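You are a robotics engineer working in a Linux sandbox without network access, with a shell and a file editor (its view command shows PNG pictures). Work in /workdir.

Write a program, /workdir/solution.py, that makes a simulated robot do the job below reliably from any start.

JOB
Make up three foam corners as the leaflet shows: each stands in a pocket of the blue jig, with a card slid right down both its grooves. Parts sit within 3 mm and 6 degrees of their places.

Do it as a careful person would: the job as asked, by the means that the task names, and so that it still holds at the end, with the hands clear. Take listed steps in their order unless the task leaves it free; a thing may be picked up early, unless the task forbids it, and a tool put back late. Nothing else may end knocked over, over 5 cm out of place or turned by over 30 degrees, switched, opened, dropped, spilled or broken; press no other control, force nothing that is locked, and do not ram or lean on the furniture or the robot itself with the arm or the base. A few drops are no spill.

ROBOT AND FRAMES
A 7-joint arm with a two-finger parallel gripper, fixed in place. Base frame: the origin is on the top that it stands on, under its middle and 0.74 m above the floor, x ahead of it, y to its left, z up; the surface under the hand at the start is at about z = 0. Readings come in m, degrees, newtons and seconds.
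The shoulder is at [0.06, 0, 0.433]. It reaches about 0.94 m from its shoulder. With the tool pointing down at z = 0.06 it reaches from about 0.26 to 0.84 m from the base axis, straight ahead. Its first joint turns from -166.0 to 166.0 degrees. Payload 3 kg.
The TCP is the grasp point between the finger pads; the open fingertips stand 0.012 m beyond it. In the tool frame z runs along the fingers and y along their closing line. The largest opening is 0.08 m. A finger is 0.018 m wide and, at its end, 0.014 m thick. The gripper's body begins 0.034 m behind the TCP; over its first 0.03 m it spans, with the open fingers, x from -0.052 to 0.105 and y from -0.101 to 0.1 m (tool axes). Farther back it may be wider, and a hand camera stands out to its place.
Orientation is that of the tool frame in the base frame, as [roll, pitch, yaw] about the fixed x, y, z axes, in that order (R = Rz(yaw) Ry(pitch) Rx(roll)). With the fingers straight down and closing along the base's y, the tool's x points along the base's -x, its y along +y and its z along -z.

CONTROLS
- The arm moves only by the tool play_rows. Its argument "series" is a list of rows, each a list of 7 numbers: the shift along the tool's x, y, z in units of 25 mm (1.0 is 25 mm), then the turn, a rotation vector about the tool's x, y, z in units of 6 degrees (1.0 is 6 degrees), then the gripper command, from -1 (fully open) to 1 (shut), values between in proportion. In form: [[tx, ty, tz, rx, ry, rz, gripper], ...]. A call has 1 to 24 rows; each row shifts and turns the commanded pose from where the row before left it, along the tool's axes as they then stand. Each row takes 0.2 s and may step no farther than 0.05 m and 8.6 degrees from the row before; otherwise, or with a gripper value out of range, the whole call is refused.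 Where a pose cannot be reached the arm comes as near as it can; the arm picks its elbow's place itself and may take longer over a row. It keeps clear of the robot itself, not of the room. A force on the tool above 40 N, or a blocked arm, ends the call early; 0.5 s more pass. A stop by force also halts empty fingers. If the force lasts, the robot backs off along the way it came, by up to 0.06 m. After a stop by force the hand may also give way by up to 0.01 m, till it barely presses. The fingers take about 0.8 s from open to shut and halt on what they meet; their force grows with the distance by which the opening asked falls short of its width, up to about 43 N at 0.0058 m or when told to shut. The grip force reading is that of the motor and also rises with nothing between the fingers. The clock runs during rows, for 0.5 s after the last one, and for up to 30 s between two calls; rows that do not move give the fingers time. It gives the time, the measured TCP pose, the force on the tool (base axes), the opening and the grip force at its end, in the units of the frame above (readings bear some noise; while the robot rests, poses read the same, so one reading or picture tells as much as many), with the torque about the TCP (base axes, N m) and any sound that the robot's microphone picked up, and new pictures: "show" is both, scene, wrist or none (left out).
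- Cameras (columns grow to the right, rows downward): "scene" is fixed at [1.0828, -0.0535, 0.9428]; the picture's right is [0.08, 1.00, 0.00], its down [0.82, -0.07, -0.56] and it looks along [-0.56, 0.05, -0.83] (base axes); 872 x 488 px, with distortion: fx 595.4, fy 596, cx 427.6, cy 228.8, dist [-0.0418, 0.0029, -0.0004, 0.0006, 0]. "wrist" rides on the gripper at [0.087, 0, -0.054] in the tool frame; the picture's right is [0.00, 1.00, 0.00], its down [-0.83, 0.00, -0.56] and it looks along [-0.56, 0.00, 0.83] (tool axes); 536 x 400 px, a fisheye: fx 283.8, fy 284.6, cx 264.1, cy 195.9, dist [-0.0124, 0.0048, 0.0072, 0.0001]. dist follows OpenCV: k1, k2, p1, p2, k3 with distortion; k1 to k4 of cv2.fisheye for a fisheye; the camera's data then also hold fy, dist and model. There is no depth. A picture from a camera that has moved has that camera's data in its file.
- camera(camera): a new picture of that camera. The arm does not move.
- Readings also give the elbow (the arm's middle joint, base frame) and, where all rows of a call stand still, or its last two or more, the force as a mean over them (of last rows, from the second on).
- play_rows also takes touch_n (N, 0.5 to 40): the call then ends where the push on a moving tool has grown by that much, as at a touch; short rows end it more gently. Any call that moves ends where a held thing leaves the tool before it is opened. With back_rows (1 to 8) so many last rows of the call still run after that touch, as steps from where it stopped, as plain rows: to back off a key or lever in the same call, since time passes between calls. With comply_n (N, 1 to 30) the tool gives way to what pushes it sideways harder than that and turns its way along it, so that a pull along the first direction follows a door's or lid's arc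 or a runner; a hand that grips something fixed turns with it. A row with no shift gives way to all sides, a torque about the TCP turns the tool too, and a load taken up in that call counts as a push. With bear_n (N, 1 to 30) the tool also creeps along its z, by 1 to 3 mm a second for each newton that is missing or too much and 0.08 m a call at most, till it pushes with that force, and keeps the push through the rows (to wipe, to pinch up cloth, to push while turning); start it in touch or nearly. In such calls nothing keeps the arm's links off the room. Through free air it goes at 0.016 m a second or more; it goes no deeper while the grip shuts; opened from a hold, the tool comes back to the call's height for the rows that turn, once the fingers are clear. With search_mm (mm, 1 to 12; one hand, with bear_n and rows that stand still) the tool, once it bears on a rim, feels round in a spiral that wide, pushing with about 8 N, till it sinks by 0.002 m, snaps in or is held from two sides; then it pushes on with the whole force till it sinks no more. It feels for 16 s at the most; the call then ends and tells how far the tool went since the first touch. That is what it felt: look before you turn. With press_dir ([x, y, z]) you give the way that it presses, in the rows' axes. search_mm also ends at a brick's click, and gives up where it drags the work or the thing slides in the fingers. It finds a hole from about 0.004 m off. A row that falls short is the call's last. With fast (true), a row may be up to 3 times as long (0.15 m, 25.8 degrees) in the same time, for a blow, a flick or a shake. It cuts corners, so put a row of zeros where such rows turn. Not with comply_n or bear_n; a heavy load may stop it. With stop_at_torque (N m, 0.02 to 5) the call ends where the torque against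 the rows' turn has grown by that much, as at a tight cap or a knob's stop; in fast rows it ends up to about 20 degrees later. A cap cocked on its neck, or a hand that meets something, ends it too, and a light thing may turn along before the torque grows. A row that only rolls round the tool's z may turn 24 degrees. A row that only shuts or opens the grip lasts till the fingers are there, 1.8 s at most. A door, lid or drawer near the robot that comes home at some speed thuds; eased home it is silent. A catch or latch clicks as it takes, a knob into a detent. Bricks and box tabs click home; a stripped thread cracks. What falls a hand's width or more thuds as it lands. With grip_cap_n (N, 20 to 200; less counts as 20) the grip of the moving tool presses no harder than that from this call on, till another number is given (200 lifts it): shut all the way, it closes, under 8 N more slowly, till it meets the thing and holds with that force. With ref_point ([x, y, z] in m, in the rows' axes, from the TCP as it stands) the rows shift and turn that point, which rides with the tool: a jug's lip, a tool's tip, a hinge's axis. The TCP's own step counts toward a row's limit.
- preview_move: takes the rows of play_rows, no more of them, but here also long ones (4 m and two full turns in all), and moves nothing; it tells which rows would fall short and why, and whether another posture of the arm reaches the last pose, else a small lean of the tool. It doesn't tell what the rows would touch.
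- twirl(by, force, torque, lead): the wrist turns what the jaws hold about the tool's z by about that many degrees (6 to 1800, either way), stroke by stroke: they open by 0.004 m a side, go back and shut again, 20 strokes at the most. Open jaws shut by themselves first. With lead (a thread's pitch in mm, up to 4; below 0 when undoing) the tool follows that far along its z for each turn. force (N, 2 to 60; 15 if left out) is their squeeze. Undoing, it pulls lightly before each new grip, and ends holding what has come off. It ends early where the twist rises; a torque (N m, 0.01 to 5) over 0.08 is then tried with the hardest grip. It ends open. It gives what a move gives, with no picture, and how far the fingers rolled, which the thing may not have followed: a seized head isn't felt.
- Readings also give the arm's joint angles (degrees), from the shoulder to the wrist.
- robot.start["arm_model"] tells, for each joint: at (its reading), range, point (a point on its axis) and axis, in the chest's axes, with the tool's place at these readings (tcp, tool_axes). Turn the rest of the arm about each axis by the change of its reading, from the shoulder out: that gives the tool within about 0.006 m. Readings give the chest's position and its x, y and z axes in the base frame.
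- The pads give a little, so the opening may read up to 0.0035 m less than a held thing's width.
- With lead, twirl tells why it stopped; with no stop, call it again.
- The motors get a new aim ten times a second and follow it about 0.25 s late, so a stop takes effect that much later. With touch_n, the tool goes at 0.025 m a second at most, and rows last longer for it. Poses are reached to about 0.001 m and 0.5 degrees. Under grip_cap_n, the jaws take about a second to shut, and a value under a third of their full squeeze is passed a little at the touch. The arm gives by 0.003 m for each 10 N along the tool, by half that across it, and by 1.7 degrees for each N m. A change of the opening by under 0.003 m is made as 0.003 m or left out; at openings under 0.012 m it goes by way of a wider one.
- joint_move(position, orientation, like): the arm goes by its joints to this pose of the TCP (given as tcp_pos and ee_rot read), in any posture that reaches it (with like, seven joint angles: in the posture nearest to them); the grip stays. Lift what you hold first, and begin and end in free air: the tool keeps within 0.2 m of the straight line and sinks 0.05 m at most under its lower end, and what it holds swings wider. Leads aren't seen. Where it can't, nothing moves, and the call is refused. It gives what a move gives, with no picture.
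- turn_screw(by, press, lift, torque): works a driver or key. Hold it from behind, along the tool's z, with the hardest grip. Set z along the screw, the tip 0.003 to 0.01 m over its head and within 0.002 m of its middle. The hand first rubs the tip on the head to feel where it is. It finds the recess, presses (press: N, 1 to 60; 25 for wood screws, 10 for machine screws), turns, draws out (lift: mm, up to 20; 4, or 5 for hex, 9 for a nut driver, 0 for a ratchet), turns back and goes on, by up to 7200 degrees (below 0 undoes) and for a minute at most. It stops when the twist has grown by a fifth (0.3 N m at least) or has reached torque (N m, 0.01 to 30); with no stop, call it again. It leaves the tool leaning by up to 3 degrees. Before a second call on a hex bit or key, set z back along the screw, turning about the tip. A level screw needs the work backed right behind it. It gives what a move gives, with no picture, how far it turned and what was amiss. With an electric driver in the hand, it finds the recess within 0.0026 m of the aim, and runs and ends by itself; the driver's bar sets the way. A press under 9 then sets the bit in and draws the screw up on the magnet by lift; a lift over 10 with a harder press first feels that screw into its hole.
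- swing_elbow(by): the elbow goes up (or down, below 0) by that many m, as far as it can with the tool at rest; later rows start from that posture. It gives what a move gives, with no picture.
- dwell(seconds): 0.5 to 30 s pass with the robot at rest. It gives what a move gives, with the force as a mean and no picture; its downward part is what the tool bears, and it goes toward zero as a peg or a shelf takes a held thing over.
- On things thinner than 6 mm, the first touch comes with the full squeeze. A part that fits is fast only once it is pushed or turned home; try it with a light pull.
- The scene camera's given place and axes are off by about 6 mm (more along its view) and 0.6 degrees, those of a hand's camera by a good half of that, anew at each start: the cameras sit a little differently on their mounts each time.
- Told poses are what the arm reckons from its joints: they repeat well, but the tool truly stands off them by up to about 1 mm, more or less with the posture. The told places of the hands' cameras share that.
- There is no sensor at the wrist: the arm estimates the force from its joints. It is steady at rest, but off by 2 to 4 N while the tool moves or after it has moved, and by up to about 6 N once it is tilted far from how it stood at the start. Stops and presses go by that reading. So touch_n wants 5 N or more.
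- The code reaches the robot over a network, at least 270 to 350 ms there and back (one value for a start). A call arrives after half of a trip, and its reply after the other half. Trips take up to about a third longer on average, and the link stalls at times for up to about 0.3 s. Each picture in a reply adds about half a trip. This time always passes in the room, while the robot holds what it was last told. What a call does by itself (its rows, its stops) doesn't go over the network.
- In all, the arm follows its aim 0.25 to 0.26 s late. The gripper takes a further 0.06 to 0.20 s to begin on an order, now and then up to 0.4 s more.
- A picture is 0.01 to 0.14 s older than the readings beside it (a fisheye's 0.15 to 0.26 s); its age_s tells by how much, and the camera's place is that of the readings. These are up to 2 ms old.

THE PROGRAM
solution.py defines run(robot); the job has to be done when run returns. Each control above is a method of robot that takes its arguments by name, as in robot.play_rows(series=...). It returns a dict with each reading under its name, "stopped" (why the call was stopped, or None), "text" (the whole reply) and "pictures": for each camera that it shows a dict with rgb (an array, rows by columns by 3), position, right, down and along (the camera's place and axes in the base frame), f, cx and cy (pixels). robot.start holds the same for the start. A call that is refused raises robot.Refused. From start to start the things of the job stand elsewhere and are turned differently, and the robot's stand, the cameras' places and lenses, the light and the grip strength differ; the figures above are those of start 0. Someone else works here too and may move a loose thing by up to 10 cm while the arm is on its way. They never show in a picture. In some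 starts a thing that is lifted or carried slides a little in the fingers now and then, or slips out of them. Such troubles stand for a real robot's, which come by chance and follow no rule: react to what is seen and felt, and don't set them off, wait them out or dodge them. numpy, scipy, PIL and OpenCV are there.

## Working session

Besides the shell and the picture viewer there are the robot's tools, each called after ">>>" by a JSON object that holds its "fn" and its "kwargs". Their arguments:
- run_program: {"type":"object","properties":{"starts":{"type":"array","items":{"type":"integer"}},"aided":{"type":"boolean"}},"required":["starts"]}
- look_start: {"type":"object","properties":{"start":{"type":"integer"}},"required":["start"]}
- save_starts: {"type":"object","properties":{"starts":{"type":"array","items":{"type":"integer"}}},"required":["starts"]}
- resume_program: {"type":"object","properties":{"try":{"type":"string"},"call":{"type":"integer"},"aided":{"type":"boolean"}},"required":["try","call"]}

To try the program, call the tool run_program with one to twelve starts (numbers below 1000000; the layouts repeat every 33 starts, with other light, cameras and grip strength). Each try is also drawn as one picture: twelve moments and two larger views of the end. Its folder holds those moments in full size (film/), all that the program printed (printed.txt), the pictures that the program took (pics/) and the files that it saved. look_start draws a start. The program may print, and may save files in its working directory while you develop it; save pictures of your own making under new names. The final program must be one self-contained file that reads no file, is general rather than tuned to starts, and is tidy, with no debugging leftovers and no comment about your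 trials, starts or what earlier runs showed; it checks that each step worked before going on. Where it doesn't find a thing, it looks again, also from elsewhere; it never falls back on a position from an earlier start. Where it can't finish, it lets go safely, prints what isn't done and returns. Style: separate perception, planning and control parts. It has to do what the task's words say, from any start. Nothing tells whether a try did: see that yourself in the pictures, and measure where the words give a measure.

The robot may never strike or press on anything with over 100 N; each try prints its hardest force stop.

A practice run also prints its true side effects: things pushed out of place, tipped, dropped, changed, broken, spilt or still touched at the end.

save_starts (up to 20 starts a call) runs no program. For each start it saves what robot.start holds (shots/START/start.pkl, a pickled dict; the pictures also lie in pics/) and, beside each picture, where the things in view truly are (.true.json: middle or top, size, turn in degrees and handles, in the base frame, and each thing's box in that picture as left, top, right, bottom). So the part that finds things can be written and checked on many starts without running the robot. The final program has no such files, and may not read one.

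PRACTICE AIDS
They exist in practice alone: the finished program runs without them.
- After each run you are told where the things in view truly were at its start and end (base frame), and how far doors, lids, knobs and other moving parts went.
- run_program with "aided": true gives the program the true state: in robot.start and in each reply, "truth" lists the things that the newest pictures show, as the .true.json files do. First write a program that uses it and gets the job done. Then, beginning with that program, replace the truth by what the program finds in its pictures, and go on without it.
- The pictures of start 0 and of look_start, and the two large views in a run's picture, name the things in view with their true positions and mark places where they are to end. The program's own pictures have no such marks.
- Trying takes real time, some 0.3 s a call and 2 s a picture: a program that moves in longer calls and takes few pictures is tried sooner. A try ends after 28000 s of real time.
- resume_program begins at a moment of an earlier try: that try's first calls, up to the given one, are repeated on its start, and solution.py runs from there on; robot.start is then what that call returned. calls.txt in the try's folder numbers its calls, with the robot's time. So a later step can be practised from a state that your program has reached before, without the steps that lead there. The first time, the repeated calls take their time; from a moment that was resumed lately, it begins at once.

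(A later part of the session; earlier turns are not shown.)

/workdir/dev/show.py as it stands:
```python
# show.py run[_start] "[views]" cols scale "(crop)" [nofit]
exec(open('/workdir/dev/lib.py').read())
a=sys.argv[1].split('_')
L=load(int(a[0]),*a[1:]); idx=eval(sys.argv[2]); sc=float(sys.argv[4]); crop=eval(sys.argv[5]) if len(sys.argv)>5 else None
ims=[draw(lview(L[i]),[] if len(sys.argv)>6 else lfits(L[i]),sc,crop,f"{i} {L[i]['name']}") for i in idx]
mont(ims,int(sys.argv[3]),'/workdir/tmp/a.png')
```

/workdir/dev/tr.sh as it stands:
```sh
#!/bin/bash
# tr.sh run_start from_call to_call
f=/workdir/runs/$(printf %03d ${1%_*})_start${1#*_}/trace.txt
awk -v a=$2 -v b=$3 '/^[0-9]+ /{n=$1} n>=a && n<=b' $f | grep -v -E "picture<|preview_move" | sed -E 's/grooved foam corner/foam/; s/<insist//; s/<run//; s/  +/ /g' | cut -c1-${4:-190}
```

>>> {"fn": "run_program", "kwargs": {"starts": [24,25,27,28,29,30,31,32,36], "aided": true}}

```text
start 24: the program ran to its end; ended at 1195 s after 456 calls; force stops 6, the hardest at 55 N; side effects: none; picture: runs/037_start24/film.png
truly, at the start (base frame, m): corner jig middle [0.404, 0.305, 0.015], turned 10.0 degrees; grooved foam corner middle [0.9, 0.252, 0.054], turned 137.0 degrees; kraft facing card middle [0.167, 0.394, 0.047], turned 180.0 degrees; kraft facing card middle [0.167, 0.335, 0.047], turned 180.0 degrees; grooved foam corner middle [0.665, 0.275, 0.056], turned -89.0 degrees; kraft facing card middle [0.167, 0.284, 0.047], turned 180.0 degrees; kraft facing card middle [0.083, 0.39, 0.047], turned 180.0 degrees; grooved foam corner middle [0.745, 0.463, 0.056], turned -131.0 degrees; kraft facing card middle [0.083, 0.335, 0.047], turned 180.0 degrees; kraft facing card middle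 [0.083, 0.28, 0.047], turned 180.0 degrees; corner leaflet middle [0.443, 0.037, 0.133], turned -172.0 degrees; card stand middle [0.125, 0.337, 0.012], turned 180.0 degrees
truly, at the end (base frame, m): corner jig middle [0.404, 0.305, 0.015], turned 10.0 degrees; grooved foam corner middle [0.408, 0.302, 0.064], turned 11.0 degrees; kraft facing card middle [0.414, 0.327, 0.073], turned 10.0 degrees; grooved foam corner middle [0.682, 0.289, 0.051], turned -172.0 degrees; kraft facing card middle [0.165, 0.315, 0.047], turned 178.0 degrees; kraft facing card middle [0.276, 0.269, 0.073], turned 101.0 degrees; grooved foam corner middle [0.298, 0.283, 0.064], turned 10.0 degrees; kraft facing card middle [0.387, 0.287, 0.073], turned 100.0 degrees; kraft facing card middle [0.081, 0.312, 0.047], turned 178.0 degrees; corner board middle [0.73, 0.334, 0.003], turned 179.0 degrees; corner leaflet middle [0.443, 0.037, 0.133], turned -172.0 degrees
45 Setback: the jig wasn't where it had been.
211 Setback: the corner isn't where it was.
231 Setback: no loose corner can be gripped.
295 Setback: the corner isn't where it was.
456 Not done: the corner in pocket 3 isn't made up.

start 25: the program ran to its end; ended at 531 s after 256 calls; force stops 0; side effects: none; picture: runs/037_start25/film.png
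truly, at the start (base frame, m): corner jig middle [0.454, 0.294, 0.015], turned 73.0 degrees; grooved foam corner middle [0.858, 0.225, 0.056], turned -176.0 degrees; kraft facing card middle [0.217, 0.344, 0.047], turned 180.0 degrees; kraft facing card middle [0.217, 0.285, 0.047], turned 180.0 degrees; grooved foam corner middle [0.732, 0.227, 0.056], turned -88.0 degrees; kraft facing card middle [0.217, 0.234, 0.047], turned 180.0 degrees; kraft facing card middle [0.133, 0.34, 0.047], turned 180.0 degrees; grooved foam corner middle [0.777, 0.422, 0.056], turned 147.0 degrees; kraft facing card middle [0.133, 0.285, 0.047], turned 180.0 degrees; kraft facing card middle [0.133, 0.23, 0.047], turned 180.0 degrees; corner leaflet middle [0.453, -0.031, 0.133], turned -176.0 degrees; corner board middle [0.795, 0.287, 0.003], turned 180.0 degrees; card stand middle [0.175, 0.287, 0.012], turned 180.0 degrees
truly, at the end (base frame, m): corner jig middle [0.454, 0.294, 0.015], turned 73.0 degrees; grooved foam corner middle [0.458, 0.296, 0.064], turned 73.0 degrees; kraft facing card middle [0.406, 0.204, 0.073], turned 74.0 degrees; kraft facing card middle [0.438, 0.313, 0.073], turned 73.0 degrees; grooved foam corner middle [0.426, 0.188, 0.064], turned 73.0 degrees; kraft facing card middle [0.471, 0.421, 0.073], turned 73.0 degrees; kraft facing card middle [0.43, 0.162, 0.073], turned -17.0 degrees; grooved foam corner middle [0.491, 0.404, 0.064], turned 73.0 degrees; kraft facing card middle [0.461, 0.271, 0.073], turned 162.0 degrees; kraft facing card middle [0.495, 0.378, 0.073], turned 164.0 degrees; corner board middle [0.795, 0.287, 0.003], turned -180.0 degrees
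256 Done: three corners are made up.

start 27: the program ran to its end; ended at 3877 s after 1479 calls; force stops 0; side effects: pressed on wally- with the arm or base; picture: runs/037_start27/film.png
truly, at the start (base frame, m): corner jig middle [0.407, 0.32, 0.015], turned -155.0 degrees; grooved foam corner middle [0.879, 0.229, 0.055], turned -100.0 degrees; kraft facing card middle [0.167, 0.344, 0.047], turned 180.0 degrees; kraft facing card middle [0.167, 0.285, 0.047], turned 180.0 degrees; grooved foam corner middle [0.674, 0.251, 0.056], turned -88.0 degrees; kraft facing card middle [0.167, 0.234, 0.047], turned 180.0 degrees; kraft facing card middle [0.083, 0.34, 0.047], turned 180.0 degrees; grooved foam corner middle [0.738, 0.375, 0.056], turned 93.0 degrees; kraft facing card middle [0.083, 0.285, 0.047], turned 180.0 degrees; kraft facing card middle [0.083, 0.23, 0.047], turned 180.0 degrees; corner board middle [0.738, 0.311, 0.003], turned 180.0 degrees; corner leaflet middle [0.402, -0.048, 0.133], turned -177.0 degrees
truly, at the end (base frame, m): corner jig middle [0.407, 0.32, 0.015], turned -155.0 degrees; grooved foam corner middle [0.3, 0.276, 0.064], turned -155.0 degrees; kraft facing card middle [0.506, 0.342, 0.073], turned 25.0 degrees; kraft facing card middle [0.115, 0.334, 0.047], turned -178.0 degrees; grooved foam corner middle [0.507, 0.368, 0.064], turned -155.0 degrees; kraft facing card middle [0.082, 0.274, 0.047], turned -179.0 degrees; kraft facing card middle [0.436, 0.418, 0.011], turned -138.0 degrees; grooved foam corner middle [0.402, 0.32, 0.064], turned -155.0 degrees; kraft facing card middle [0.064, 0.33, 0.047], turned -179.0 degrees; kraft facing card middle [0.3, 0.25, 0.073], turned 25.0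 degrees; card stand middle [0.039, 0.33, 0.012], turned -179.0 degrees
([64, 333
1136 Setback: the arm fell short.
1153 Done stray g card v3/334 0.68 t3 err [ 0.3 -1.   4.5] 0. [([82, 274, 47], 4), ([436, 418, 11], 102), ([64, 333
1156 Done stray g card v4/335 0.71 t177 err [-0.1 -1.   1.6] 39 [([82, 274, 47], 4), ([436, 418, 11], 102), ([64, 3
1176 Setback: the arm fell short.
1191 Done stray g card v3/347 0.67 t176 err [-0.3 -0.8  3.6] 67 [([82, 274, 47], 4), ([436, 418, 11], 102), ([64, 3
1194 Done stray g card v4/348 0.69 t4 err [-0.2 -0.7  1.2] 1. [([82, 274, 47], 4), ([436, 418, 11], 102), ([64, 333
1209 Setback: the arm fell short.
1223 Done stray g card v3/359 0.69 t4 err [-0.1 -0.7  3.7] 0. [([82, 274, 47], 4), ([436, 418, 11], 102), ([64, 333
1260 Done stray g card v3/371 0.69 t3 err [ 0.5 -0.7  5.2] 0. [([82, 274, 47], 4), ([436, 418, 11], 102), ([64, 333
1281 Setback: stopped in row 20: the arm was blocked (forearm on something outside); the commanded pose is now the 
1294 Done stray g card v3/384 0.66 t177 err [ 0.6 -0.7  6.1] -2 [([82, 274, 47], 4), ([436, 418, 11], 102), ([64, 3
1297 Done stray g card v4/385 0.80 t176 err [-0.1 -0.2 -2.8] 36 [([82, 274, 47], 4), ([436, 418, 11], 102), ([64, 3
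1322 Setback: stopped in row 20: the arm was blocked (forearm on something outside); the commanded pose is now the 
1335 Done stray g card v3/398 0.67 t3 err [ 0.2 -0.8  5.6] 0. [([82, 274, 47], 4), ([436, 418, 11], 102), ([64, 333
1339 Done stray g card v4/399 0.68 t177 err [-0.  -0.8  6.6] 53 [([82, 274, 47], 4), ([436, 418, 11], 102), ([64, 3
1362 Setback: stopped in row 20: the arm was blocked (forearm on something outside); the commanded pose is now the 
1372 Done stray g card v3/412 0.69 t3 err [-0.2 -0.8  6.6] -0 [([82, 274, 47], 4), ([436, 418, 11], 102), ([64, 333
1392 Setback: the arm fell short.
1408 Done stray g card v3/424 0.63 t3 err [ 0.5 -1.   4.8] 0. [([82, 274, 47], 4), ([436, 418, 11], 102), ([64, 333
1411 Done stray g card v4/425 0.67 t176 err [ 0.1 -1.   7.8] 63 [([82, 274, 47], 4), ([436, 418, 11], 102), ([64, 3
1414 Done stray g card v5/426 0.66 t179 err [ 0.3 -0.4 12.1] -7 [([82, 274, 47], 4), ([436, 418, 11], 102), ([64, 3
1416 Done stray g card v6/427 0.68 t1 err [ 0.1 -0.4  1.5] 1. [([82, 274, 47], 4), ([436, 418, 11], 102), ([64, 333
1448 Setback: stopped in row 1: the arm was blocked (forearm on something outside); the commanded pose is now the m
1472 Setback: the arm fell short.
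1479 Not done: the corner in pocket 1 isn't made up; the corner in pocket 2 isn't made up; the corner in pocket 3 i

start 28: the program ran to its end; ended at 569 s after 272 calls; force stops 0; side effects: none; picture: runs/037_start28/film.png
truly, at the start (base frame, m): corner jig middle [0.465, 0.337, 0.015], turned -180.0 degrees; grooved foam corner middle [0.858, 0.275, 0.056], turned -176.0 degrees; kraft facing card middle [0.217, 0.394, 0.047], turned 180.0 degrees; kraft facing card middle [0.217, 0.335, 0.047], turned 180.0 degrees; grooved foam corner middle [0.732, 0.277, 0.056], turned -88.0 degrees; kraft facing card middle [0.217, 0.284, 0.047], turned 180.0 degrees; kraft facing card middle [0.133, 0.39, 0.047], turned 180.0 degrees; grooved foam corner middle [0.77, 0.458, 0.057], turned -62.0 degrees; kraft facing card middle [0.133, 0.335, 0.047], turned 180.0 degrees; kraft facing card middle [0.133, 0.28, 0.047], turned 180.0 degrees; card stand middle [0.175, 0.337, 0.012], turned 180.0 degrees
truly, at the end (base frame, m): corner jig middle [0.465, 0.337, 0.015], turned 180.0 degrees; grooved foam corner middle [0.349, 0.34, 0.064], turned -180.0 degrees; kraft facing card middle [0.565, 0.317, 0.073], turned 0.0 degrees; kraft facing card middle [0.452, 0.317, 0.073], turned 0.0 degrees; grooved foam corner middle [0.575, 0.341, 0.064], turned -180.0 degrees; kraft facing card middle [0.338, 0.317, 0.073], turned -179.0 degrees; kraft facing card middle [0.599, 0.352, 0.073], turned 90.0 degrees; grooved foam corner middle [0.462, 0.341, 0.064], turned 180.0 degrees; kraft facing card middle [0.486, 0.352, 0.073], turned 90.0 degrees; kraft facing card middle [0.372, 0.352, 0.073], turned 90.0 degrees; card stand middle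 [0.174, 0.333, 0.012], turned -178.0 degrees; corner leaflet middle [0.44, 0.05, 0.133], turned 176.0 degrees
272 Done: three corners are made up.

start 29: the program ran to its end; ended at 555 s after 261 calls; force stops 0; side effects: none; picture: runs/037_start29/film.png
truly, at the start (base frame, m): corner jig middle [0.418, 0.313, 0.015], turned -159.0 degrees; grooved foam corner middle [0.808, 0.275, 0.056], turned -176.0 degrees; kraft facing card middle [0.172, 0.393, 0.047], turned 179.0 degrees; kraft facing card middle [0.171, 0.335, 0.047], turned 179.0 degrees; grooved foam corner middle [0.682, 0.277, 0.056], turned -88.0 degrees; kraft facing card middle [0.17, 0.283, 0.047], turned 179.0 degrees; kraft facing card middle [0.088, 0.391, 0.047], turned 179.0 degrees; grooved foam corner middle [0.745, 0.401, 0.056], turned 93.0 degrees; kraft facing card middle [0.087, 0.336, 0.047], turned 179.0 degrees; kraft facing card middle [0.086, 0.281, 0.047], turned 179.0 degrees; corner leaflet middle [0.396, 0.035, 0.133], turned 172.0 degrees; corner board middle [0.745, 0.337, 0.003], turned -180.0 degrees
truly, at the end (base frame, m): corner jig middle [0.418, 0.313, 0.015], turned -159.0 degrees; grooved foam corner middle [0.309, 0.275, 0.064], turned -159.0 degrees; kraft facing card middle [0.518, 0.33, 0.073], turned 21.0 degrees; kraft facing card middle [0.413, 0.29, 0.073], turned 21.0 degrees; grooved foam corner middle [0.519, 0.356, 0.064], turned -159.0 degrees; kraft facing card middle [0.308, 0.249, 0.073], turned 21.0 degrees; kraft facing card middle [0.537, 0.375, 0.073], turned 112.0 degrees; grooved foam corner middle [0.414, 0.316, 0.064], turned -159.0 degrees; kraft facing card middle [0.433, 0.334, 0.073], turned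 111.0 degrees; kraft facing card middle [0.327, 0.294, 0.073], turned 111.0 degrees; card stand middle [0.129, 0.362, 0.012], turned 176.0 degrees; corner leaflet middle [0.396, 0.035, 0.133], turned 172.0 degrees
242 Setback: the card stand wasn't where it had been.
261 Done: three corners are made up.

start 30: the program ran to its end; ended at 559 s after 265 calls; force stops 0; side effects: none; picture: runs/037_start30/film.png
truly, at the start (base frame, m): corner jig middle [0.365, 0.337, 0.015], turned -180.0 degrees; grooved foam corner middle [0.747, 0.286, 0.056], turned -175.0 degrees; kraft facing card middle [0.098, 0.393, 0.047], turned -168.0 degrees; kraft facing card middle [0.11, 0.336, 0.047], turned -168.0 degrees; grooved foam corner middle [0.621, 0.286, 0.056], turned -87.0 degrees; kraft facing card middle [0.121, 0.285, 0.047], turned -168.0 degrees; kraft facing card middle [0.016, 0.372, 0.047], turned -168.0 degrees; grooved foam corner middle [0.635, 0.47, 0.056], turned -116.0 degrees; kraft facing card middle [0.028, 0.319, 0.047], turned -168.0 degrees; kraft facing card middle [0.039, 0.265, 0.047], turned -168.0 degrees; corner leaflet middle [0.429, 0.026, 0.133], turned -178.0 degrees; corner board middle [0.683, 0.347, 0.003], turned -179.0 degrees; card stand middle [0.068, 0.329, 0.012], turned -168.0 degrees
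truly, at the end (base frame, m): corner jig middle [0.365, 0.337, 0.015], turned 180.0 degrees; grooved foam corner middle [0.248, 0.339, 0.064], turned 180.0 degrees; kraft facing card middle [0.465, 0.317, 0.073], turned 0.0 degrees; kraft facing card middle [0.351, 0.317, 0.073], turned 180.0 degrees; grooved foam corner middle [0.475, 0.341, 0.064], turned -179.0 degrees; kraft facing card middle [0.237, 0.316, 0.073], turned 180.0 degrees; kraft facing card middle [0.499, 0.352, 0.073], turned 91.0 degrees; grooved foam corner middle [0.361, 0.34, 0.064], turned 180.0 degrees; kraft facing card middle [0.384, 0.35, 0.073], turned 90.0 degrees; kraft facing card middle [0.271, 0.35, 0.073], turned 89.0 degrees; card stand middle [0.067, 0.325, 0.012], turned -168.0 degrees; corner leaflet middle [0.429, 0.026, 0.133], turned -178.0 degrees
23 Setback: the corner isn't where it was.
265 Done: three corners are made up.

start 31: the program ran to its end; ended at 502 s after 254 calls; force stops 0; side effects: none; picture: runs/037_start31/film.png
truly, at the start (base frame, m): corner jig middle [0.379, 0.317, 0.015], turned -93.0 degrees; grooved foam corner middle [0.808, 0.225, 0.056], turned -176.0 degrees; kraft facing card middle [0.167, 0.344, 0.047], turned 180.0 degrees; kraft facing card middle [0.167, 0.285, 0.047], turned 180.0 degrees; grooved foam corner middle [0.682, 0.227, 0.056], turned -88.0 degrees; kraft facing card middle [0.167, 0.234, 0.047], turned 180.0 degrees; kraft facing card middle [0.083, 0.34, 0.047], turned 180.0 degrees; grooved foam corner middle [0.738, 0.436, 0.054], turned 165.0 degrees; kraft facing card middle [0.083, 0.285, 0.047], turned 180.0 degrees; kraft facing card middle [0.083, 0.23, 0.047], turned 180.0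 degrees; card stand middle [0.125, 0.287, 0.012], turned 180.0 degrees
truly, at the end (base frame, m): corner jig middle [0.379, 0.317, 0.015], turned -93.0 degrees; grooved foam corner middle [0.375, 0.313, 0.064], turned -93.0 degrees; kraft facing card middle [0.405, 0.413, 0.073], turned 86.0 degrees; kraft facing card middle [0.399, 0.302, 0.073], turned 86.0 degrees; grooved foam corner middle [0.382, 0.426, 0.064], turned -94.0 degrees; kraft facing card middle [0.393, 0.189, 0.073], turned 87.0 degrees; kraft facing card middle [0.372, 0.451, 0.073], turned 176.0 degrees; grooved foam corner middle [0.37, 0.201, 0.064], turned -93.0 degrees; kraft facing card middle [0.365, 0.338, 0.073], turned 177.0 degrees; kraft facing card middle [0.36, 0.225, 0.073], turned -3.0 degrees; corner leaflet middle [0.453, -0.047, 0.133], turned -170.0 degrees; card stand middle [0.124, 0.284, 0.012], turned 175.0 degrees
254 Done: three corners are made up.

start 32: the program ran to its end; ended at 510 s after 262 calls; force stops 0; side effects: none; picture: runs/037_start32/film.png
truly, at the start (base frame, m): corner jig middle [0.339, 0.342, 0.015], turned 71.0 degrees; grooved foam corner middle [0.717, 0.269, 0.056], turned 163.0 degrees; kraft facing card middle [0.117, 0.394, 0.047], turned 180.0 degrees; kraft facing card middle [0.117, 0.335, 0.047], turned 180.0 degrees; grooved foam corner middle [0.6, 0.315, 0.056], turned -109.0 degrees; kraft facing card middle [0.117, 0.284, 0.047], turned 180.0 degrees; kraft facing card middle [0.033, 0.39, 0.047], turned 180.0 degrees; grooved foam corner middle [0.745, 0.468, 0.055], turned -28.0 degrees; kraft facing card middle [0.033, 0.335, 0.047], turned 180.0 degrees; kraft facing card middle [0.033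, 0.28, 0.047], turned 180.0 degrees; card stand middle [0.075, 0.337, 0.012], turned 180.0 degrees
truly, at the end (base frame, m): corner jig middle [0.339, 0.342, 0.015], turned 71.0 degrees; grooved foam corner middle [0.343, 0.345, 0.064], turned 71.0 degrees; kraft facing card middle [0.288, 0.255, 0.073], turned 72.0 degrees; kraft facing card middle [0.324, 0.362, 0.073], turned 72.0 degrees; grooved foam corner middle [0.307, 0.238, 0.064], turned 71.0 degrees; kraft facing card middle [0.361, 0.469, 0.073], turned 71.0 degrees; kraft facing card middle [0.309, 0.212, 0.073], turned 161.0 degrees; grooved foam corner middle [0.38, 0.452, 0.064], turned 71.0 degrees; kraft facing card middle [0.346, 0.319, 0.073], turned 161.0 degrees; kraft facing card middle [0.382, 0.426, 0.073], turned 160.0 degrees; corner board middle [0.68, 0.349, 0.003], turned 159.0 degrees; card stand middle [0.075, 0.336, 0.012], turned 179.0 degrees
262 Done: three corners are made up.

start 36: the program ran to its end; ended at 509 s after 255 calls; force stops 0; side effects: none; picture: runs/037_start36/film.png
truly, at the start (base frame, m): corner jig middle [0.459, 0.359, 0.015], turned -62.0 degrees; grooved foam corner middle [0.832, 0.271, 0.056], turned -178.0 degrees; kraft facing card middle [0.218, 0.398, 0.047], turned -176.0 degrees; kraft facing card middle [0.222, 0.34, 0.047], turned -176.0 degrees; grooved foam corner middle [0.706, 0.278, 0.056], turned -90.0 degrees; kraft facing card middle [0.226, 0.288, 0.047], turned -176.0 degrees; kraft facing card middle [0.135, 0.389, 0.047], turned -176.0 degrees; grooved foam corner middle [0.754, 0.47, 0.055], turned -61.0 degrees; kraft facing card middle [0.138, 0.334, 0.047], turned -176.0 degrees; kraft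 facing card middle [0.142, 0.279, 0.047], turned -176.0 degrees; corner leaflet middle [0.502, 0.033, 0.133], turned 173.0 degrees; card stand middle [0.18, 0.338, 0.012], turned -176.0 degrees; corner board middle [0.771, 0.336, 0.003], turned 178.0 degrees
truly, at the end (base frame, m): corner jig middle [0.459, 0.359, 0.015], turned -62.0 degrees; grooved foam corner middle [0.458, 0.354, 0.064], turned -62.0 degrees; kraft facing card middle [0.432, 0.456, 0.073], turned 118.0 degrees; kraft facing card middle [0.484, 0.356, 0.073], turned 118.0 degrees; grooved foam corner middle [0.406, 0.454, 0.064], turned -62.0 degrees; kraft facing card middle [0.534, 0.256, 0.073], turned 118.0 degrees; kraft facing card middle [0.386, 0.47, 0.073], turned 28.0 degrees; grooved foam corner middle [0.509, 0.254, 0.064], turned -62.0 degrees; kraft facing card middle [0.437, 0.369, 0.073], turned 28.0 degrees; kraft facing card middle [0.488, 0.27, 0.073], turned 28.0 degrees; corner leaflet middle [0.502, 0.033, 0.133], turned 173.0 degrees; corner board middle [0.771, 0.336, 0.003], turned 178.0 degrees; card stand middle [0.18, 0.339, 0.012], turned -175.0 degrees
255 Done: three corners are made up.
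```

```bash
cd /workdir; dev/tr.sh 37_24 18 60 200 | sed -E 's/ F\[[^]]*\]//; s/out of reach.*/OOR/'
```

```text
18 52s move<travel<look_at n11 p[549.5 225.7 320.2] r[179.9, -4.0, -155.4] w80.0 q[ 23 8 2 124 0 51 0] 
 VIEW 7 wrist
 find foam (745.5 458.1 5.2 y-131.6 t5.0) merit 0.94 err [ 0.2 -0.6 -1. ] -0.6 1.0s
 find foam (665.6 274.4 4.9 y-89.6 t0.3) merit 0.89 err [ 0.6 -0.4 -1.1] -0.6 1.0s
 find foam (897.8 253.6 3.3 y136.8 t4.6) merit 0.84 err [ 0.5 -1.3 -0.8] -0.2 1.0s
 grasp (0, 0, 0, 'spare 99.7')
20 56s open<grip_corner<lift_corner n2 p[549.5 225.7 320.1] r[179.9, -4.0, -155.3] w46.0 q[ 23 8 2 124 0 51 0] 
21 59s move<travel<grip_corner n13 p[700.3 263.8 143.1] r[179.8, -0.6, -89.7] w46.0 q[ 16 48 8 90 -9 42 -62] 
 VIEW 8 wrist
 locate foam (664.9 275.2 5.9 y-89.5 t0.2) merit 0.89 moved [-0.8 -0.7 1. ] [-0.1 0.1 0.1] err [ 0. 0.3 -0.1] -0.5
23 62s move<grip_corner<lift_corner n1 p[700.4 265. 130.4] r[179.7, -0.1, -89.7] w46.0 q[ 16 50 8 90 -9 41 -63] 
24 64s feel<grip_corner<lift_corner n9 p[700.3 264.9 94.8] r[179.7, -0.1, -89.2] w46.0 q[ 16 54 8 88 -10 39 -63] 
25 67s pinch<take<grip_corner n2 p[700.3 264.8 94.9] r[179.7, -0.1, -89.2] w19.6 q[ 16 54 8 88 -10 39 -63] 
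26 68s move<lift_corner<pick_corner n5 p[700.1 264.6 137.2] r[179.7, -0.1, -89.2] w19.6 q[ 15 49 8 90 -9 42 -63] 
 VIEW 9 wrist
 locate foam (665.1 275.8 47.0 y-89.7 t0.7) merit 0.84 moved [-0.8 0.7 -1.4] [ 0.2 -0.5 -0.5] err [ 0.2 1.3 -1. ] -0.7
28 74s move<carry_corner<seat_corner n17 p[302.3 319.6 138. ] r[179.8, 0.5, 10.9] w19.0 q[ 18 20 27 151 -39 14 -109] 
29 76s raise_elbow<carry_corner<seat_corner n0 p[302.5 319.5 137.8] r[179.8, 0.5, 10.8] w19.0 q[ 34 18 14 153 -21 11 -122] OOR
30 77s move<line_up<seat_corner n1 p[301.7 319. 137.8] r[179.8, 0.5, 10.8] w19.0 q[ 34 18 14 153 -21 11 -122] 
 VIEW 10 wrist
 locate foam (297.4 282.5 50.2 y10.4 t0.3) merit 0.16 moved [ 1.7 -0. 2.5] [-0. 0. 0.2] err [-47.6 -9.3 5.2] -0.6
 locate foam (374.4 297.4 46.7 y10.9 t38.9) merit 0.29 moved [80.1 0.9 -0.9] [ 0.5 -39. 0.6] err [-1.4 -0.6 -9.4] -0.1
 locate corner jig (403.8 304.4 -0.2 y10.0 t0.0) merit 0.00 moved [ 0.2 -0.4 -0.2] [ 0. 0. -0.3] err [-0.2 -0.6 -0.2] 0.0
32 80s move<line_up<seat_corner n2 p[302.1 318.7 215.7] r[179.8, 0.6, 10.7] w19.0 q[ 24 2 28 156 -2 23 -137] 
 VIEW 11 wrist
 locate foam (298.5 283.0 127.5 y10.1 t0.3) merit 0.18 moved [2.1 0.4 1.2] [ 0. -0.4 -0.1] err [-46.7 -7.9 4.5] -0.9
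 locate foam (375.3 297.2 125.5 y11.2 t39.5) merit 0.37 moved [80.2 0.7 -0.6] [ 0.3 -39.6 0.9] err [-0.9 0.2 -8.9] 0.2
 locate corner jig (403.8 305.6 -0.1 y10.5 t0.0) merit 0.00 moved [ 0.4 0.8 -0.1] [ 0. -0. 0.2] err [-0.2 0.6 -0.1] 0.5
35 87s move<travel<carry_corner n14 p[676.6 318.9 208.8] r[179.8, 0.5, 10.8] w19.0 q[ 16 42 14 91 -13 49 -156] 
36 88s move<rest_corner<seat_corner n3 p[676.8 318.3 116.2] r[179.8, 0.5, 10.8] w19.1 q[ 18 52 11 88 -13 41 -156] 
 VIEW 12 wrist
 locate foam (685.5 280.4 20.2 y10.9 t4.2) merit 0.25 moved [14.3 -3.7 -6. ] [-1.9 -3.7 0.7] err [-35.9 -8.4 -0.9] -0.1
 locate foam (745.6 294.4 22.0 y11.5 t39.4) merit 0.35 moved [75.8 -0.6 -4.1] [ -0.3 -39.5 1.1] err [ -3.7 -1.1 -10.3] 0.5
38 91s feel<rest_corner<seat_corner n14 p[676.9 318.3 116.2] r[179.8, 0.5, 10.7] w19.0 q[ 18 52 11 88 -13 41 -156] STOP stopped in row 3: the force on the tool changed by as much as w
39 92s feel<rest_corner<seat_corner n1 p[676.9 318.2 119.3] r[179.8, 0.6, 10.7] w19.0 q[ 18 52 11 88 -13 42 -156] 
40 94s feel<rest_corner<seat_corner n16 p[677.1 318.6 116.2] r[179.8, 0.5, 10.8] w19.0 q[ 18 52 11 88 -14 41 -156] STOP stopped in row 5: the force on the tool changed by as much as 
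41 96s open<release<rest_corner n2 p[677.1 318.6 116.2] r[179.9, 0.5, 10.8] w46.0 q[ 18 52 11 88 -14 41 -156] 
42 97s move<release<rest_corner n3 p[676.9 318.8 160.5] r[179.9, 0.5, 10.8] w46.0 q[ 17 47 12 90 -13 45 -156] 
43 103s move<travel<look_at n24 p[361.3 247.8 319.4] r[179.3, -3.7, -124.5] w46.0 q[ 26 -16 14 153 5 46 -20] 
44 104s move<travel<look_at n2 p[328.5 240.4 319.8] r[-179.7, -4.4, -138.9] w46.0 q[ 26 -21 17 158 8 48 -5] 
 VIEW 13 wrist
 find corner jig (403.6 304.5 -0.3 y10.1 t0.1) merit 0.86 err [-0.4 -0.5 -0.3] 0.1 0.9s
 find corner jig (418.8 309.1 -4.2 y10.3 t0.0) merit 0.52 err [14.8 4.1 -4.2] 0.3 0.9s
Setback: the jig wasn't where it had been.
46 109s move<travel<look_at n8 p[559.1 231. 319.8] r[179.8, -4.1, -155.4] w46.0 q[ 14 10 10 122 -2 52 2] 
 VIEW 14 wrist
 find foam (652.5 270.2 5.1 y175.2 t2.3) merit 0.51 err [-32.6 -15.8 4. ] -13.8 1.4s
48 114s move<travel<look_at n7 p[632.3 384.4 319.7] r[-180.0, -4.1, -146.1] w46.0 q[24 34 13 86 -8 65 4] 
 VIEW 15 wrist
 find foam (897.4 253.6 3.1 y136.9 t4.8) merit 0.93 err [ 0.3 -1.4 -1.1] -0.1 1.0s
 find foam (745.0 457.7 5.2 y-131.5 t5.1) merit 0.89 err [ 0. -0.8 -1. ] -0.5 1.0s
 find foam (792.5 512.8 4.5 y48.8 t3.2) merit 0.50 err [46. 52.2 -1.6] -0.2 1.0s
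 find foam (658.3 316.4 4.9 y100.4 t1.4) merit 0.48 err [-25.9 29.3 3.9] -88.6 1.0s
 grasp (0, 50, 15, 'spare 7.2')
50 118s move<travel<grip_corner n8 p[743.9 435.4 145.1] r[-161.5, 5.4, -128.4] w46.0 q[ 33 68 4 56 -26 48 0] 
 VIEW 16 wrist
 locate foam (745.0 458.7 5.6 y-131.4 t5.3) merit 0.92 moved [-0.7 -0.6 0.5] [-0.1 -0.4 0.1] err [ 0.3 0.3 -0.6] -0.4
52 121s move<grip_corner<lift_corner n1 p[748.9 435.2 130.6] r[-161.5, 5.4, -128.4] w46.0 q[ 33 71 4 52 -26 49 -1] 
53 124s feel<grip_corner<lift_corner n9 p[759.2 430.6 97.6] r[-161.5, 5.4, -128.4] w46.0 q[ 33 80 4 40 -25 51 -3] 
54 126s pinch<take<grip_corner n2 p[760.2 430.5 99.1] r[-161.8, 5.8, -128.6] w19.6 q[ 32 80 4 41 -25 51 -3] 
55 128s move<lift_corner<pick_corner n7 p[760. 430.4 160.7] r[-161.9, 5.6, -128.5] w19.6 q[ 32 70 4 50 -25 52 -3] 
 VIEW 17 wrist
 locate foam (767.3 451.8 72.8 y-130.5 t17.9) merit 0.85 moved [-8.9 0.1 9.9] [-0.2 5.8 -0.5] err [ 1.8 0.7 -1.6] -0.5
57 134s move<carry_corner<seat_corner n20 p[308.5 319.6 130.3] r[-179.8, 4.6, 10.7] w19.6 q[ 1 28 40 148 -47 21 -107] 
58 136s raise_elbow<carry_corner<seat_corner n0 p[307.8 319.3 130.4] r[-179.9, 4.6, 10.5] w19.6 q[ 20 22 25 150 -24 15 -123] OOR
59 137s move<line_up<seat_corner n1 p[307.9 319.3 130.3] r[-179.9, 4.6, 10.5] w19.6 q[ 20 22 25 150 -24 15 -123] 
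 VIEW 18 wrist
 locate foam (295.3 281.3 49.0 y10.0 t0.5) merit 0.83 moved [-0. 0. -0.] [ 0. -0. -0.1] err [-2.4 -0.4 -1. ] -1.0
 locate corner jig (403.5 304.5 -0.3 y10.3 t0.0) merit 0.90 moved [-0.1 -0. -0.3] [-0. -0. 0.2] err [-0.5 -0.5 -0.3] 0.3
```

```bash
cd /workdir; grep -E "^(Setback|Done|Not)" -n runs/037_start27/trace.txt | head -5; cut -c1-200 runs/037_start27/printed.txt | head -50
```

```text
180:Setback: the card doesn't go into its groove.
218:Setback: the card doesn't go into its groove.
222:Setback DROP card [521. 383. 212.]
223:Setback: stopped in row 1: the held thing left the tool; the commanded pose is now the measured one.
397:Setback: the fingers met something on the way to the corner.
97 Setback: the card doesn't go into its groove.
125 Setback DROP card [521. 383. 212.]
125 Setback: stopped in row 1: the held thing left the tool; the commanded pose is now the measured one.
233 Setback: the fingers met something on the way to the corner.
267 Setback DROP foam [504. 244. 138.]
267 Setback: stopped in row 20: the held thing left the tool; the commanded pose is now the measured one.
278 Done stray corner v3/53 0.89 t0 err [0.  0.8 0.4] -0.2 [([879, 229, 55], 6)]
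331 Setback: the card stand is nowhere to be seen.
371 Setback: the fingers found no card in the slot.
385 Done stray g card v3/90 0.77 t178 err [ 0.3 -0.3  2.7] -5 [([166, 335, 47], 4), ([165, 275, 47], 4), ([526, 38
397 Done stray g card v3/93 0.65 t90 err [-21.1  -2.5  12.5] [([203, 335, 47], 4), ([165, 275, 47], 4), ([526, 381
400 Done stray g card v4/94 0.62 t91 err [-18.6  -2.9  12.3] [([203, 335, 47], 4), ([165, 275, 47], 4), ([526, 381
403 Done stray g card v5/95 0.68 t90 err [-15.9   0.9  11.7] [([203, 335, 47], 4), ([165, 275, 47], 4), ([526, 381
420 Done stray g card v3/98 0.67 t3 err [-0.  -0.8  7.4] 1. [([82, 274, 47], 4), ([526, 381, 125], 50), ([64, 333,
423 Done stray g card v4/99 0.71 t177 err [ 0.  -0.8  6.8] 24 [([82, 274, 47], 4), ([526, 381, 125], 50), ([64, 33
444 Setback: stopped in row 21: the arm was blocked (forearm on something outside); the commanded pose is now the 
457 Done stray g card v3/112 0.66 t176 err [-0.4 -0.7  5.7] -8 [([82, 274, 47], 4), ([526, 381, 125], 50), ([64, 3
461 Done stray g card v4/113 0.73 t3 err [-0.3 -0.7  1.6] 1. [([82, 274, 47], 4), ([526, 381, 125], 50), ([64, 333
479 Setback: the arm fell short.
541 Done stray g card v3/135 0.63 t177 err [ 0.4 -0.8  5.3] 49 [([82, 274, 47], 4), ([436, 418, 11], 102), ([64, 3
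544 Done stray g card v4/136 0.71 t176 err [-0.1 -0.8  1.4] 32 [([82, 274, 47], 4), ([436, 418, 11], 102), ([64, 3
564 Setback: the arm fell short.
586 Done stray g card v3/147 0.66 t88 err [17.9 -0.2  3.9] -5 [([82, 274, 47], 4), ([436, 418, 11], 102), ([64, 33
589 Done stray g card v4/148 0.76 t3 err [-0.1 -0.3 -2.9] 0. [([82, 274, 47], 4), ([436, 418, 11], 102), ([64, 333
609 Setback: the arm fell short.
628 Done stray g card v3/159 0.67 t4 err [-0.2 -0.9  4.7] 0. [([82, 274, 47], 4), ([436, 418, 11], 102), ([64, 333
632 Done stray g card v4/160 0.67 t177 err [ 0.  -0.9  5.2] 42 [([82, 274, 47], 4), ([436, 418, 11], 102), ([64, 3
636 Done stray g card v5/161 0.75 t177 err [ 0.  -0.7  1.5] 19 [([82, 274, 47], 4), ([436, 418, 11], 102), ([64, 3
657 Setback: the arm fell short.
677 Done stray g card v3/173 0.66 t177 err [ 0.5 -0.7  5.6] 38 [([82, 274, 47], 4), ([436, 418, 11], 102), ([64, 3
681 Done stray g card v4/174 0.69 t177 err [ 0.2 -0.7  8.5] 63 [([82, 274, 47], 4), ([436, 418, 11], 102), ([64, 3
701 Setback: the arm fell short.
719 Done stray g card v3/186 0.67 t3 err [ 0.6 -0.8  6.6] 0. [([82, 274, 47], 4), ([436, 418, 11], 102), ([64, 333
723 Done stray g card v4/187 0.68 t176 err [ 0.3 -0.7  8.8] 59 [([82, 274, 47], 4), ([436, 418, 11], 102), ([64, 3
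742 Setback: the arm fell short.
760 Done stray g card v3/199 0.69 t177 err [ 0.6 -0.7  7. ] 49 [([82, 274, 47], 4), ([436, 418, 11], 102), ([64, 3
797 Done stray g card v3/213 0.69 t177 err [-0.1 -0.8  4.2] 41 [([82, 274, 47], 4), ([436, 418, 11], 102), ([64, 3
820 Setback: stopped in row 16: the arm was blocked (forearm on something outside); the commanded pose is now the 
833 Done stray g card v3/226 0.68 t177 err [ 0.2 -0.7  5.1] 49 [([82, 274, 47], 4), ([436, 418, 11], 102), ([64, 3
836 Done stray g card v4/227 0.52 t92 err [16.6  0.4 10.6] -5 [([82, 274, 47], 4), ([436, 418, 11], 102), ([64, 33
840 Done stray g card v5/228 0.69 t4 err [ 0.1 -0.3  1.4] 0. [([82, 274, 47], 4), ([436, 418, 11], 102), ([64, 333
861 Setback: the arm fell short.
876 Done stray g card v3/240 0.62 t87 err [18.   0.2  5.2] 8. [([82, 274, 47], 4), ([436, 418, 11], 102), ([64, 33
879 Done stray g card v4/241 0.68 t4 err [ 0.2 -0.7  3.7] 0. [([82, 274, 47], 4), ([436, 418, 11], 102), ([64, 333
900 Setback: the arm fell short.
915 Done stray g card v3/253 0.65 t4 err [ 0.1 -0.7  4.9] 0. [([82, 274, 47], 4), ([436, 418, 11], 102), ([64, 333
918 Done stray g card v4/254 0.70 t4 err [-0.  -0.6  1.6] 1. [([82, 274, 47], 4), ([436, 418, 11], 102), ([64, 333
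935 Setback: the arm fell short.
951 Done stray g card v3/266 0.67 t3 err [ 0.5 -0.9  5.6] 0. [([82, 274, 47], 4), ([436, 418, 11], 102), ([64, 333
954 Done stray g card v4/267 0.69 t4 err [-0.1 -0.7  9.1] 0. [([82, 274, 47], 4), ([436, 418, 11], 102), ([64, 333
```

```bash
cd /workdir; python3 dev/show.py 37_24 "[7,9,10,11,12,14]" 3 1 None; grep -n "def fit_held_corner" -A28 src/c_find.py
```

```text
159:def fit_held_corner(view, foam):
160-    """A held corner's pose, wherever it has slid between the pads; None if it doesn't show."""
161-    for across, swing, step in ((10, 12, 1.5), (22, 40, 2.5)):
162-        ranges = {0: (across * MM, step * MM), 2: (across * MM, step * MM), 4: (swing, step)}
163-        pose, merit = locate(view, FOAM, foam, doubts(across / 2, across / 2, swing / 4, 2), (), ranges,
164-                             inverse(foam) @ view.tool)
165-        if merit > 0.65:
166-            break
167-    return pose if merit > 0.4 else None
168-
169-
170-def strip_along(view, start, end, before):
171-    """The picture, free of its tint, on a strip from before one point to another: half a pixel a sample."""
172-    first, last = view.project(np.array([start, end]))
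173-    way = unit(last - first)
174-    along, across = np.arange(-before, np.linalg.norm(last - first), 0.5), np.arange(-14, 14.1, 0.5)
175-    pixels = first + along[:, None, None] * way + across[None, :, None] * way[::-1] * [1, -1]
176-    return view.sample(view.image, pixels) / np.exp(view.cast), pixels
177-
178-
179-def ridge_of(values, distance):
180-    """How far each value of a strip exceeds those at a distance on either side of it."""
181-    return values - np.maximum(np.roll(values, distance, axis=1), np.roll(values, -distance, axis=1))
182-
183-
184-def line_start(ridge, pixels, least):
185-    """The pixel where a thin line begins that runs on to the strip's end; None if there is no such line."""
186-    column = np.maximum(ridge[len(ridge) // 2:], 0).mean(axis=0).argmax()
187-    if not 8 <= column < ridge.shape[1] - 8:
```

View /workdir/tmp/a.png

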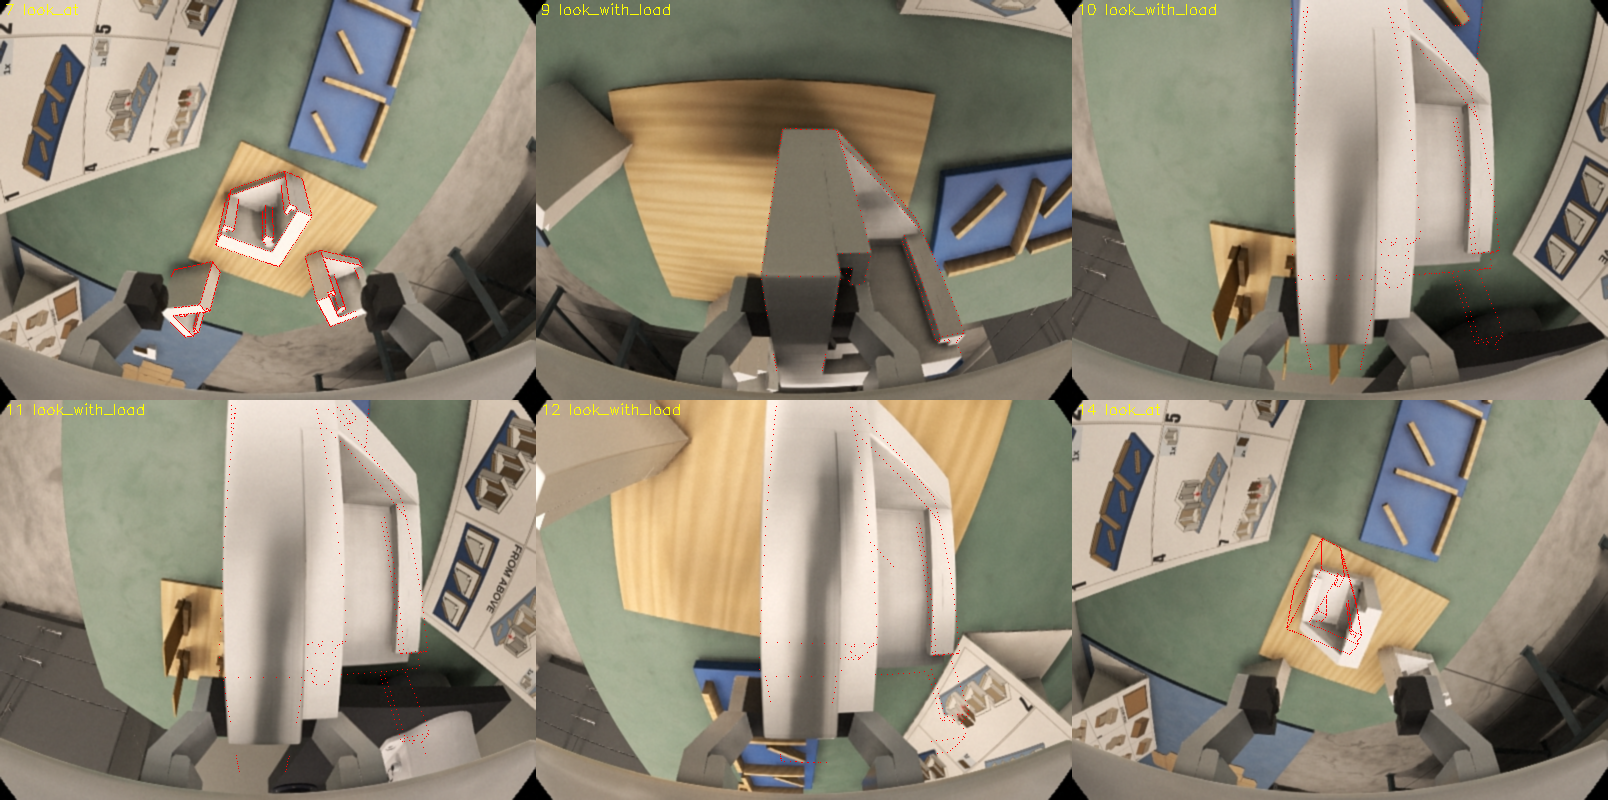

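```bash
cd /workdir; dev/tr.sh 37_24 200 330 170 | grep -v -E "raise_elbow|VIEW|^[0-9]+ [0-9]+s move<travel<look_at" | sed -E 's/ F\[[^]]*\]//; s/out of reach.*/OOR/' | awk '!/find foam/ || /merit 0.[6-9]/' | head -90
```

```text
 find foam (573.7 272.4 5.3 y7.9 t0.8) merit 0.60 err [-107.9 -16. 4.3] -0.1 2.0s
 find foam (678.6 288.9 5.0 y99.5 t3.5) merit 0.87 err [-4.3 -3. 4. ] -88.5 1.0s
 grasp (0, 3, 0, 'spare 151.0')
209 435s open<grip_corner<lift_corner n2 p[455.5 210.4 319.6] r[-179.7, -4.1, -152.1] w46.5 q[ 21 -6 7 142 1 47 0] 
210 439s move<travel<grip_corner n13 p[639.2 286.9 142.7] r[-178.5, 3.4, -80.6] w46.5 q[ 16 41 10 106 -8 32 -70] 
 locate foam (678.7 289.5 5.0 y98.5 t3.1) merit 0.46 moved [ 0.6 -0.1 -0.1] [ 0.9 0.1 -1. ] err [-3.5 -2.2 3.9] -89.5
Setback: the corner isn't where it was.
212 442s move<withdraw n5 p[639.5 286.4 182.8] r[-178.5, 3.4, -80.6] w46.5 q[ 15 36 12 107 -7 35 -70] 
213 444s move<travel<withdraw n3 p[639.5 286.5 225.7] r[-178.4, 3.4, -80.6] w46.5 q[ 14 32 13 108 -6 39 -70] 
 find foam (573.0 273.8 5.4 y7.5 t0.2) merit 0.65 err [-109.1 -15.4 4.4] -0.5 2.4s
 find foam (963.4 -63.1 5.2 y-1.2 t1.2) merit 0.66 err [ 281. -351.1 4.2] -9.2 2.5s
Setback: no loose corner can be gripped.
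 find foam (572.0 273.7 5.4 y7.5 t1.1) merit 0.67 err [-109.1 -15.6 4.4] -0.5 2.6s
 find foam (984.5 -66.2 5.0 y-0.6 t2.9) merit 0.63 err [ 301.6 -352.9 3.9] -8.6 2.9s
 find foam (674.7 303.8 5.5 y98.4 t0.5) merit 0.67 err [-7.2 15.3 4.5] -89.6 1.9s
 find foam (1079.9 -104.4 4.8 y-1.6 t1.8) merit 0.61 err [ 398.2 -391.8 3.8] -9.6 1.6s
Setback: no loose corner can be gripped.
 find foam (573.0 272.5 5.3 y7.3 t0.2) merit 0.66 err [-108.9 -16.3 4.3] -0.7 2.4s
 find foam (671.5 318.4 5.1 y99.1 t1.2) merit 0.66 err [-9.4 29.5 4.1] -88.9 1.7s
Setback: no loose corner can be gripped.
 find foam (678.3 288.1 4.6 y7.8 t4.0) merit 0.69 err [-6.3 -3.3 3.4] -0.2 1.8s
 grasp (1, 0, 0, 'spare 163.0')
294 694s move<travel<grip_corner n14 p[638.4 266.2 140.8] r[-176.7, 2.3, -82.1] w46.5 q[ 10 40 14 109 -16 29 -63] stops so far: 1, the hardest at 55 N
 locate foam (683.2 282.8 3.6 y7.9 t5.2) merit 0.44 moved [ 4.1 -5.9 -0.9] [ 1.6 -0.1 0.1] err [ -1.2 -10. 2.4] -0.1
Setback: the corner isn't where it was.
296 698s move<withdraw n5 p[638.5 265.8 181.1] r[-176.7, 2.3, -82.2] w46.5 q[ 9 36 16 110 -15 32 -64] stops so far: 1, the hardest at 55 N
297 699s move<travel<withdraw n3 p[638.3 265.5 223.8] r[-176.8, 2.3, -82.1] w46.5 q[ 7 31 18 111 -13 37 -65] stops so far: 1, the hardest at 55 N
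 find foam (572.9 272.9 5.3 y7.3 t0.9) merit 0.65 err [-108.4 -15.9 4.3] -0.7 2.3s
Setback: no loose corner can be gripped.
 locate corner jig (403.8 305.2 -0.9 y10.3 t0.0) merit 0.93 moved [ 0.2 -0.4 -0.9] [ 0. 0. -0.1] err [-0.1 0.2 -0.9] 0.3
 locate foam (297.0 283.0 13.3 y10.1 t0.0) merit 0.84 moved [0.1 0.1 0.1] [-0. 0. 0.1] err [-1. -0. -0.7] 0.1
 OFFSET 0 [0.8 0.3 0.1] [-0. 0. -0.2] {1: 1, 0: 1}
 locate corner jig (403.5 305.3 -0.7 y10.2 t0.1) merit 0.93 moved [-0.3 0.1 -0.7] [-0. 0.1 -0. ] err [-0.4 0.3 -0.7] 0.2
 locate foam (407.7 302.2 13.4 y10.3 t0.1) merit 0.81 moved [ 0. -0.3 0.1] [-0. 0. -0.] err [-0.3 0.2 -0.6] -0.7
 OFFSET 1 [ 0.4 -0.7 0.1] [-0. 0. 0.1] {0: 1, 1: 1}
 find foam (572.5 273.6 5.4 y7.3 t0.6) merit 0.65 err [-109. -15.5 4.4] -0.7 2.8s
```

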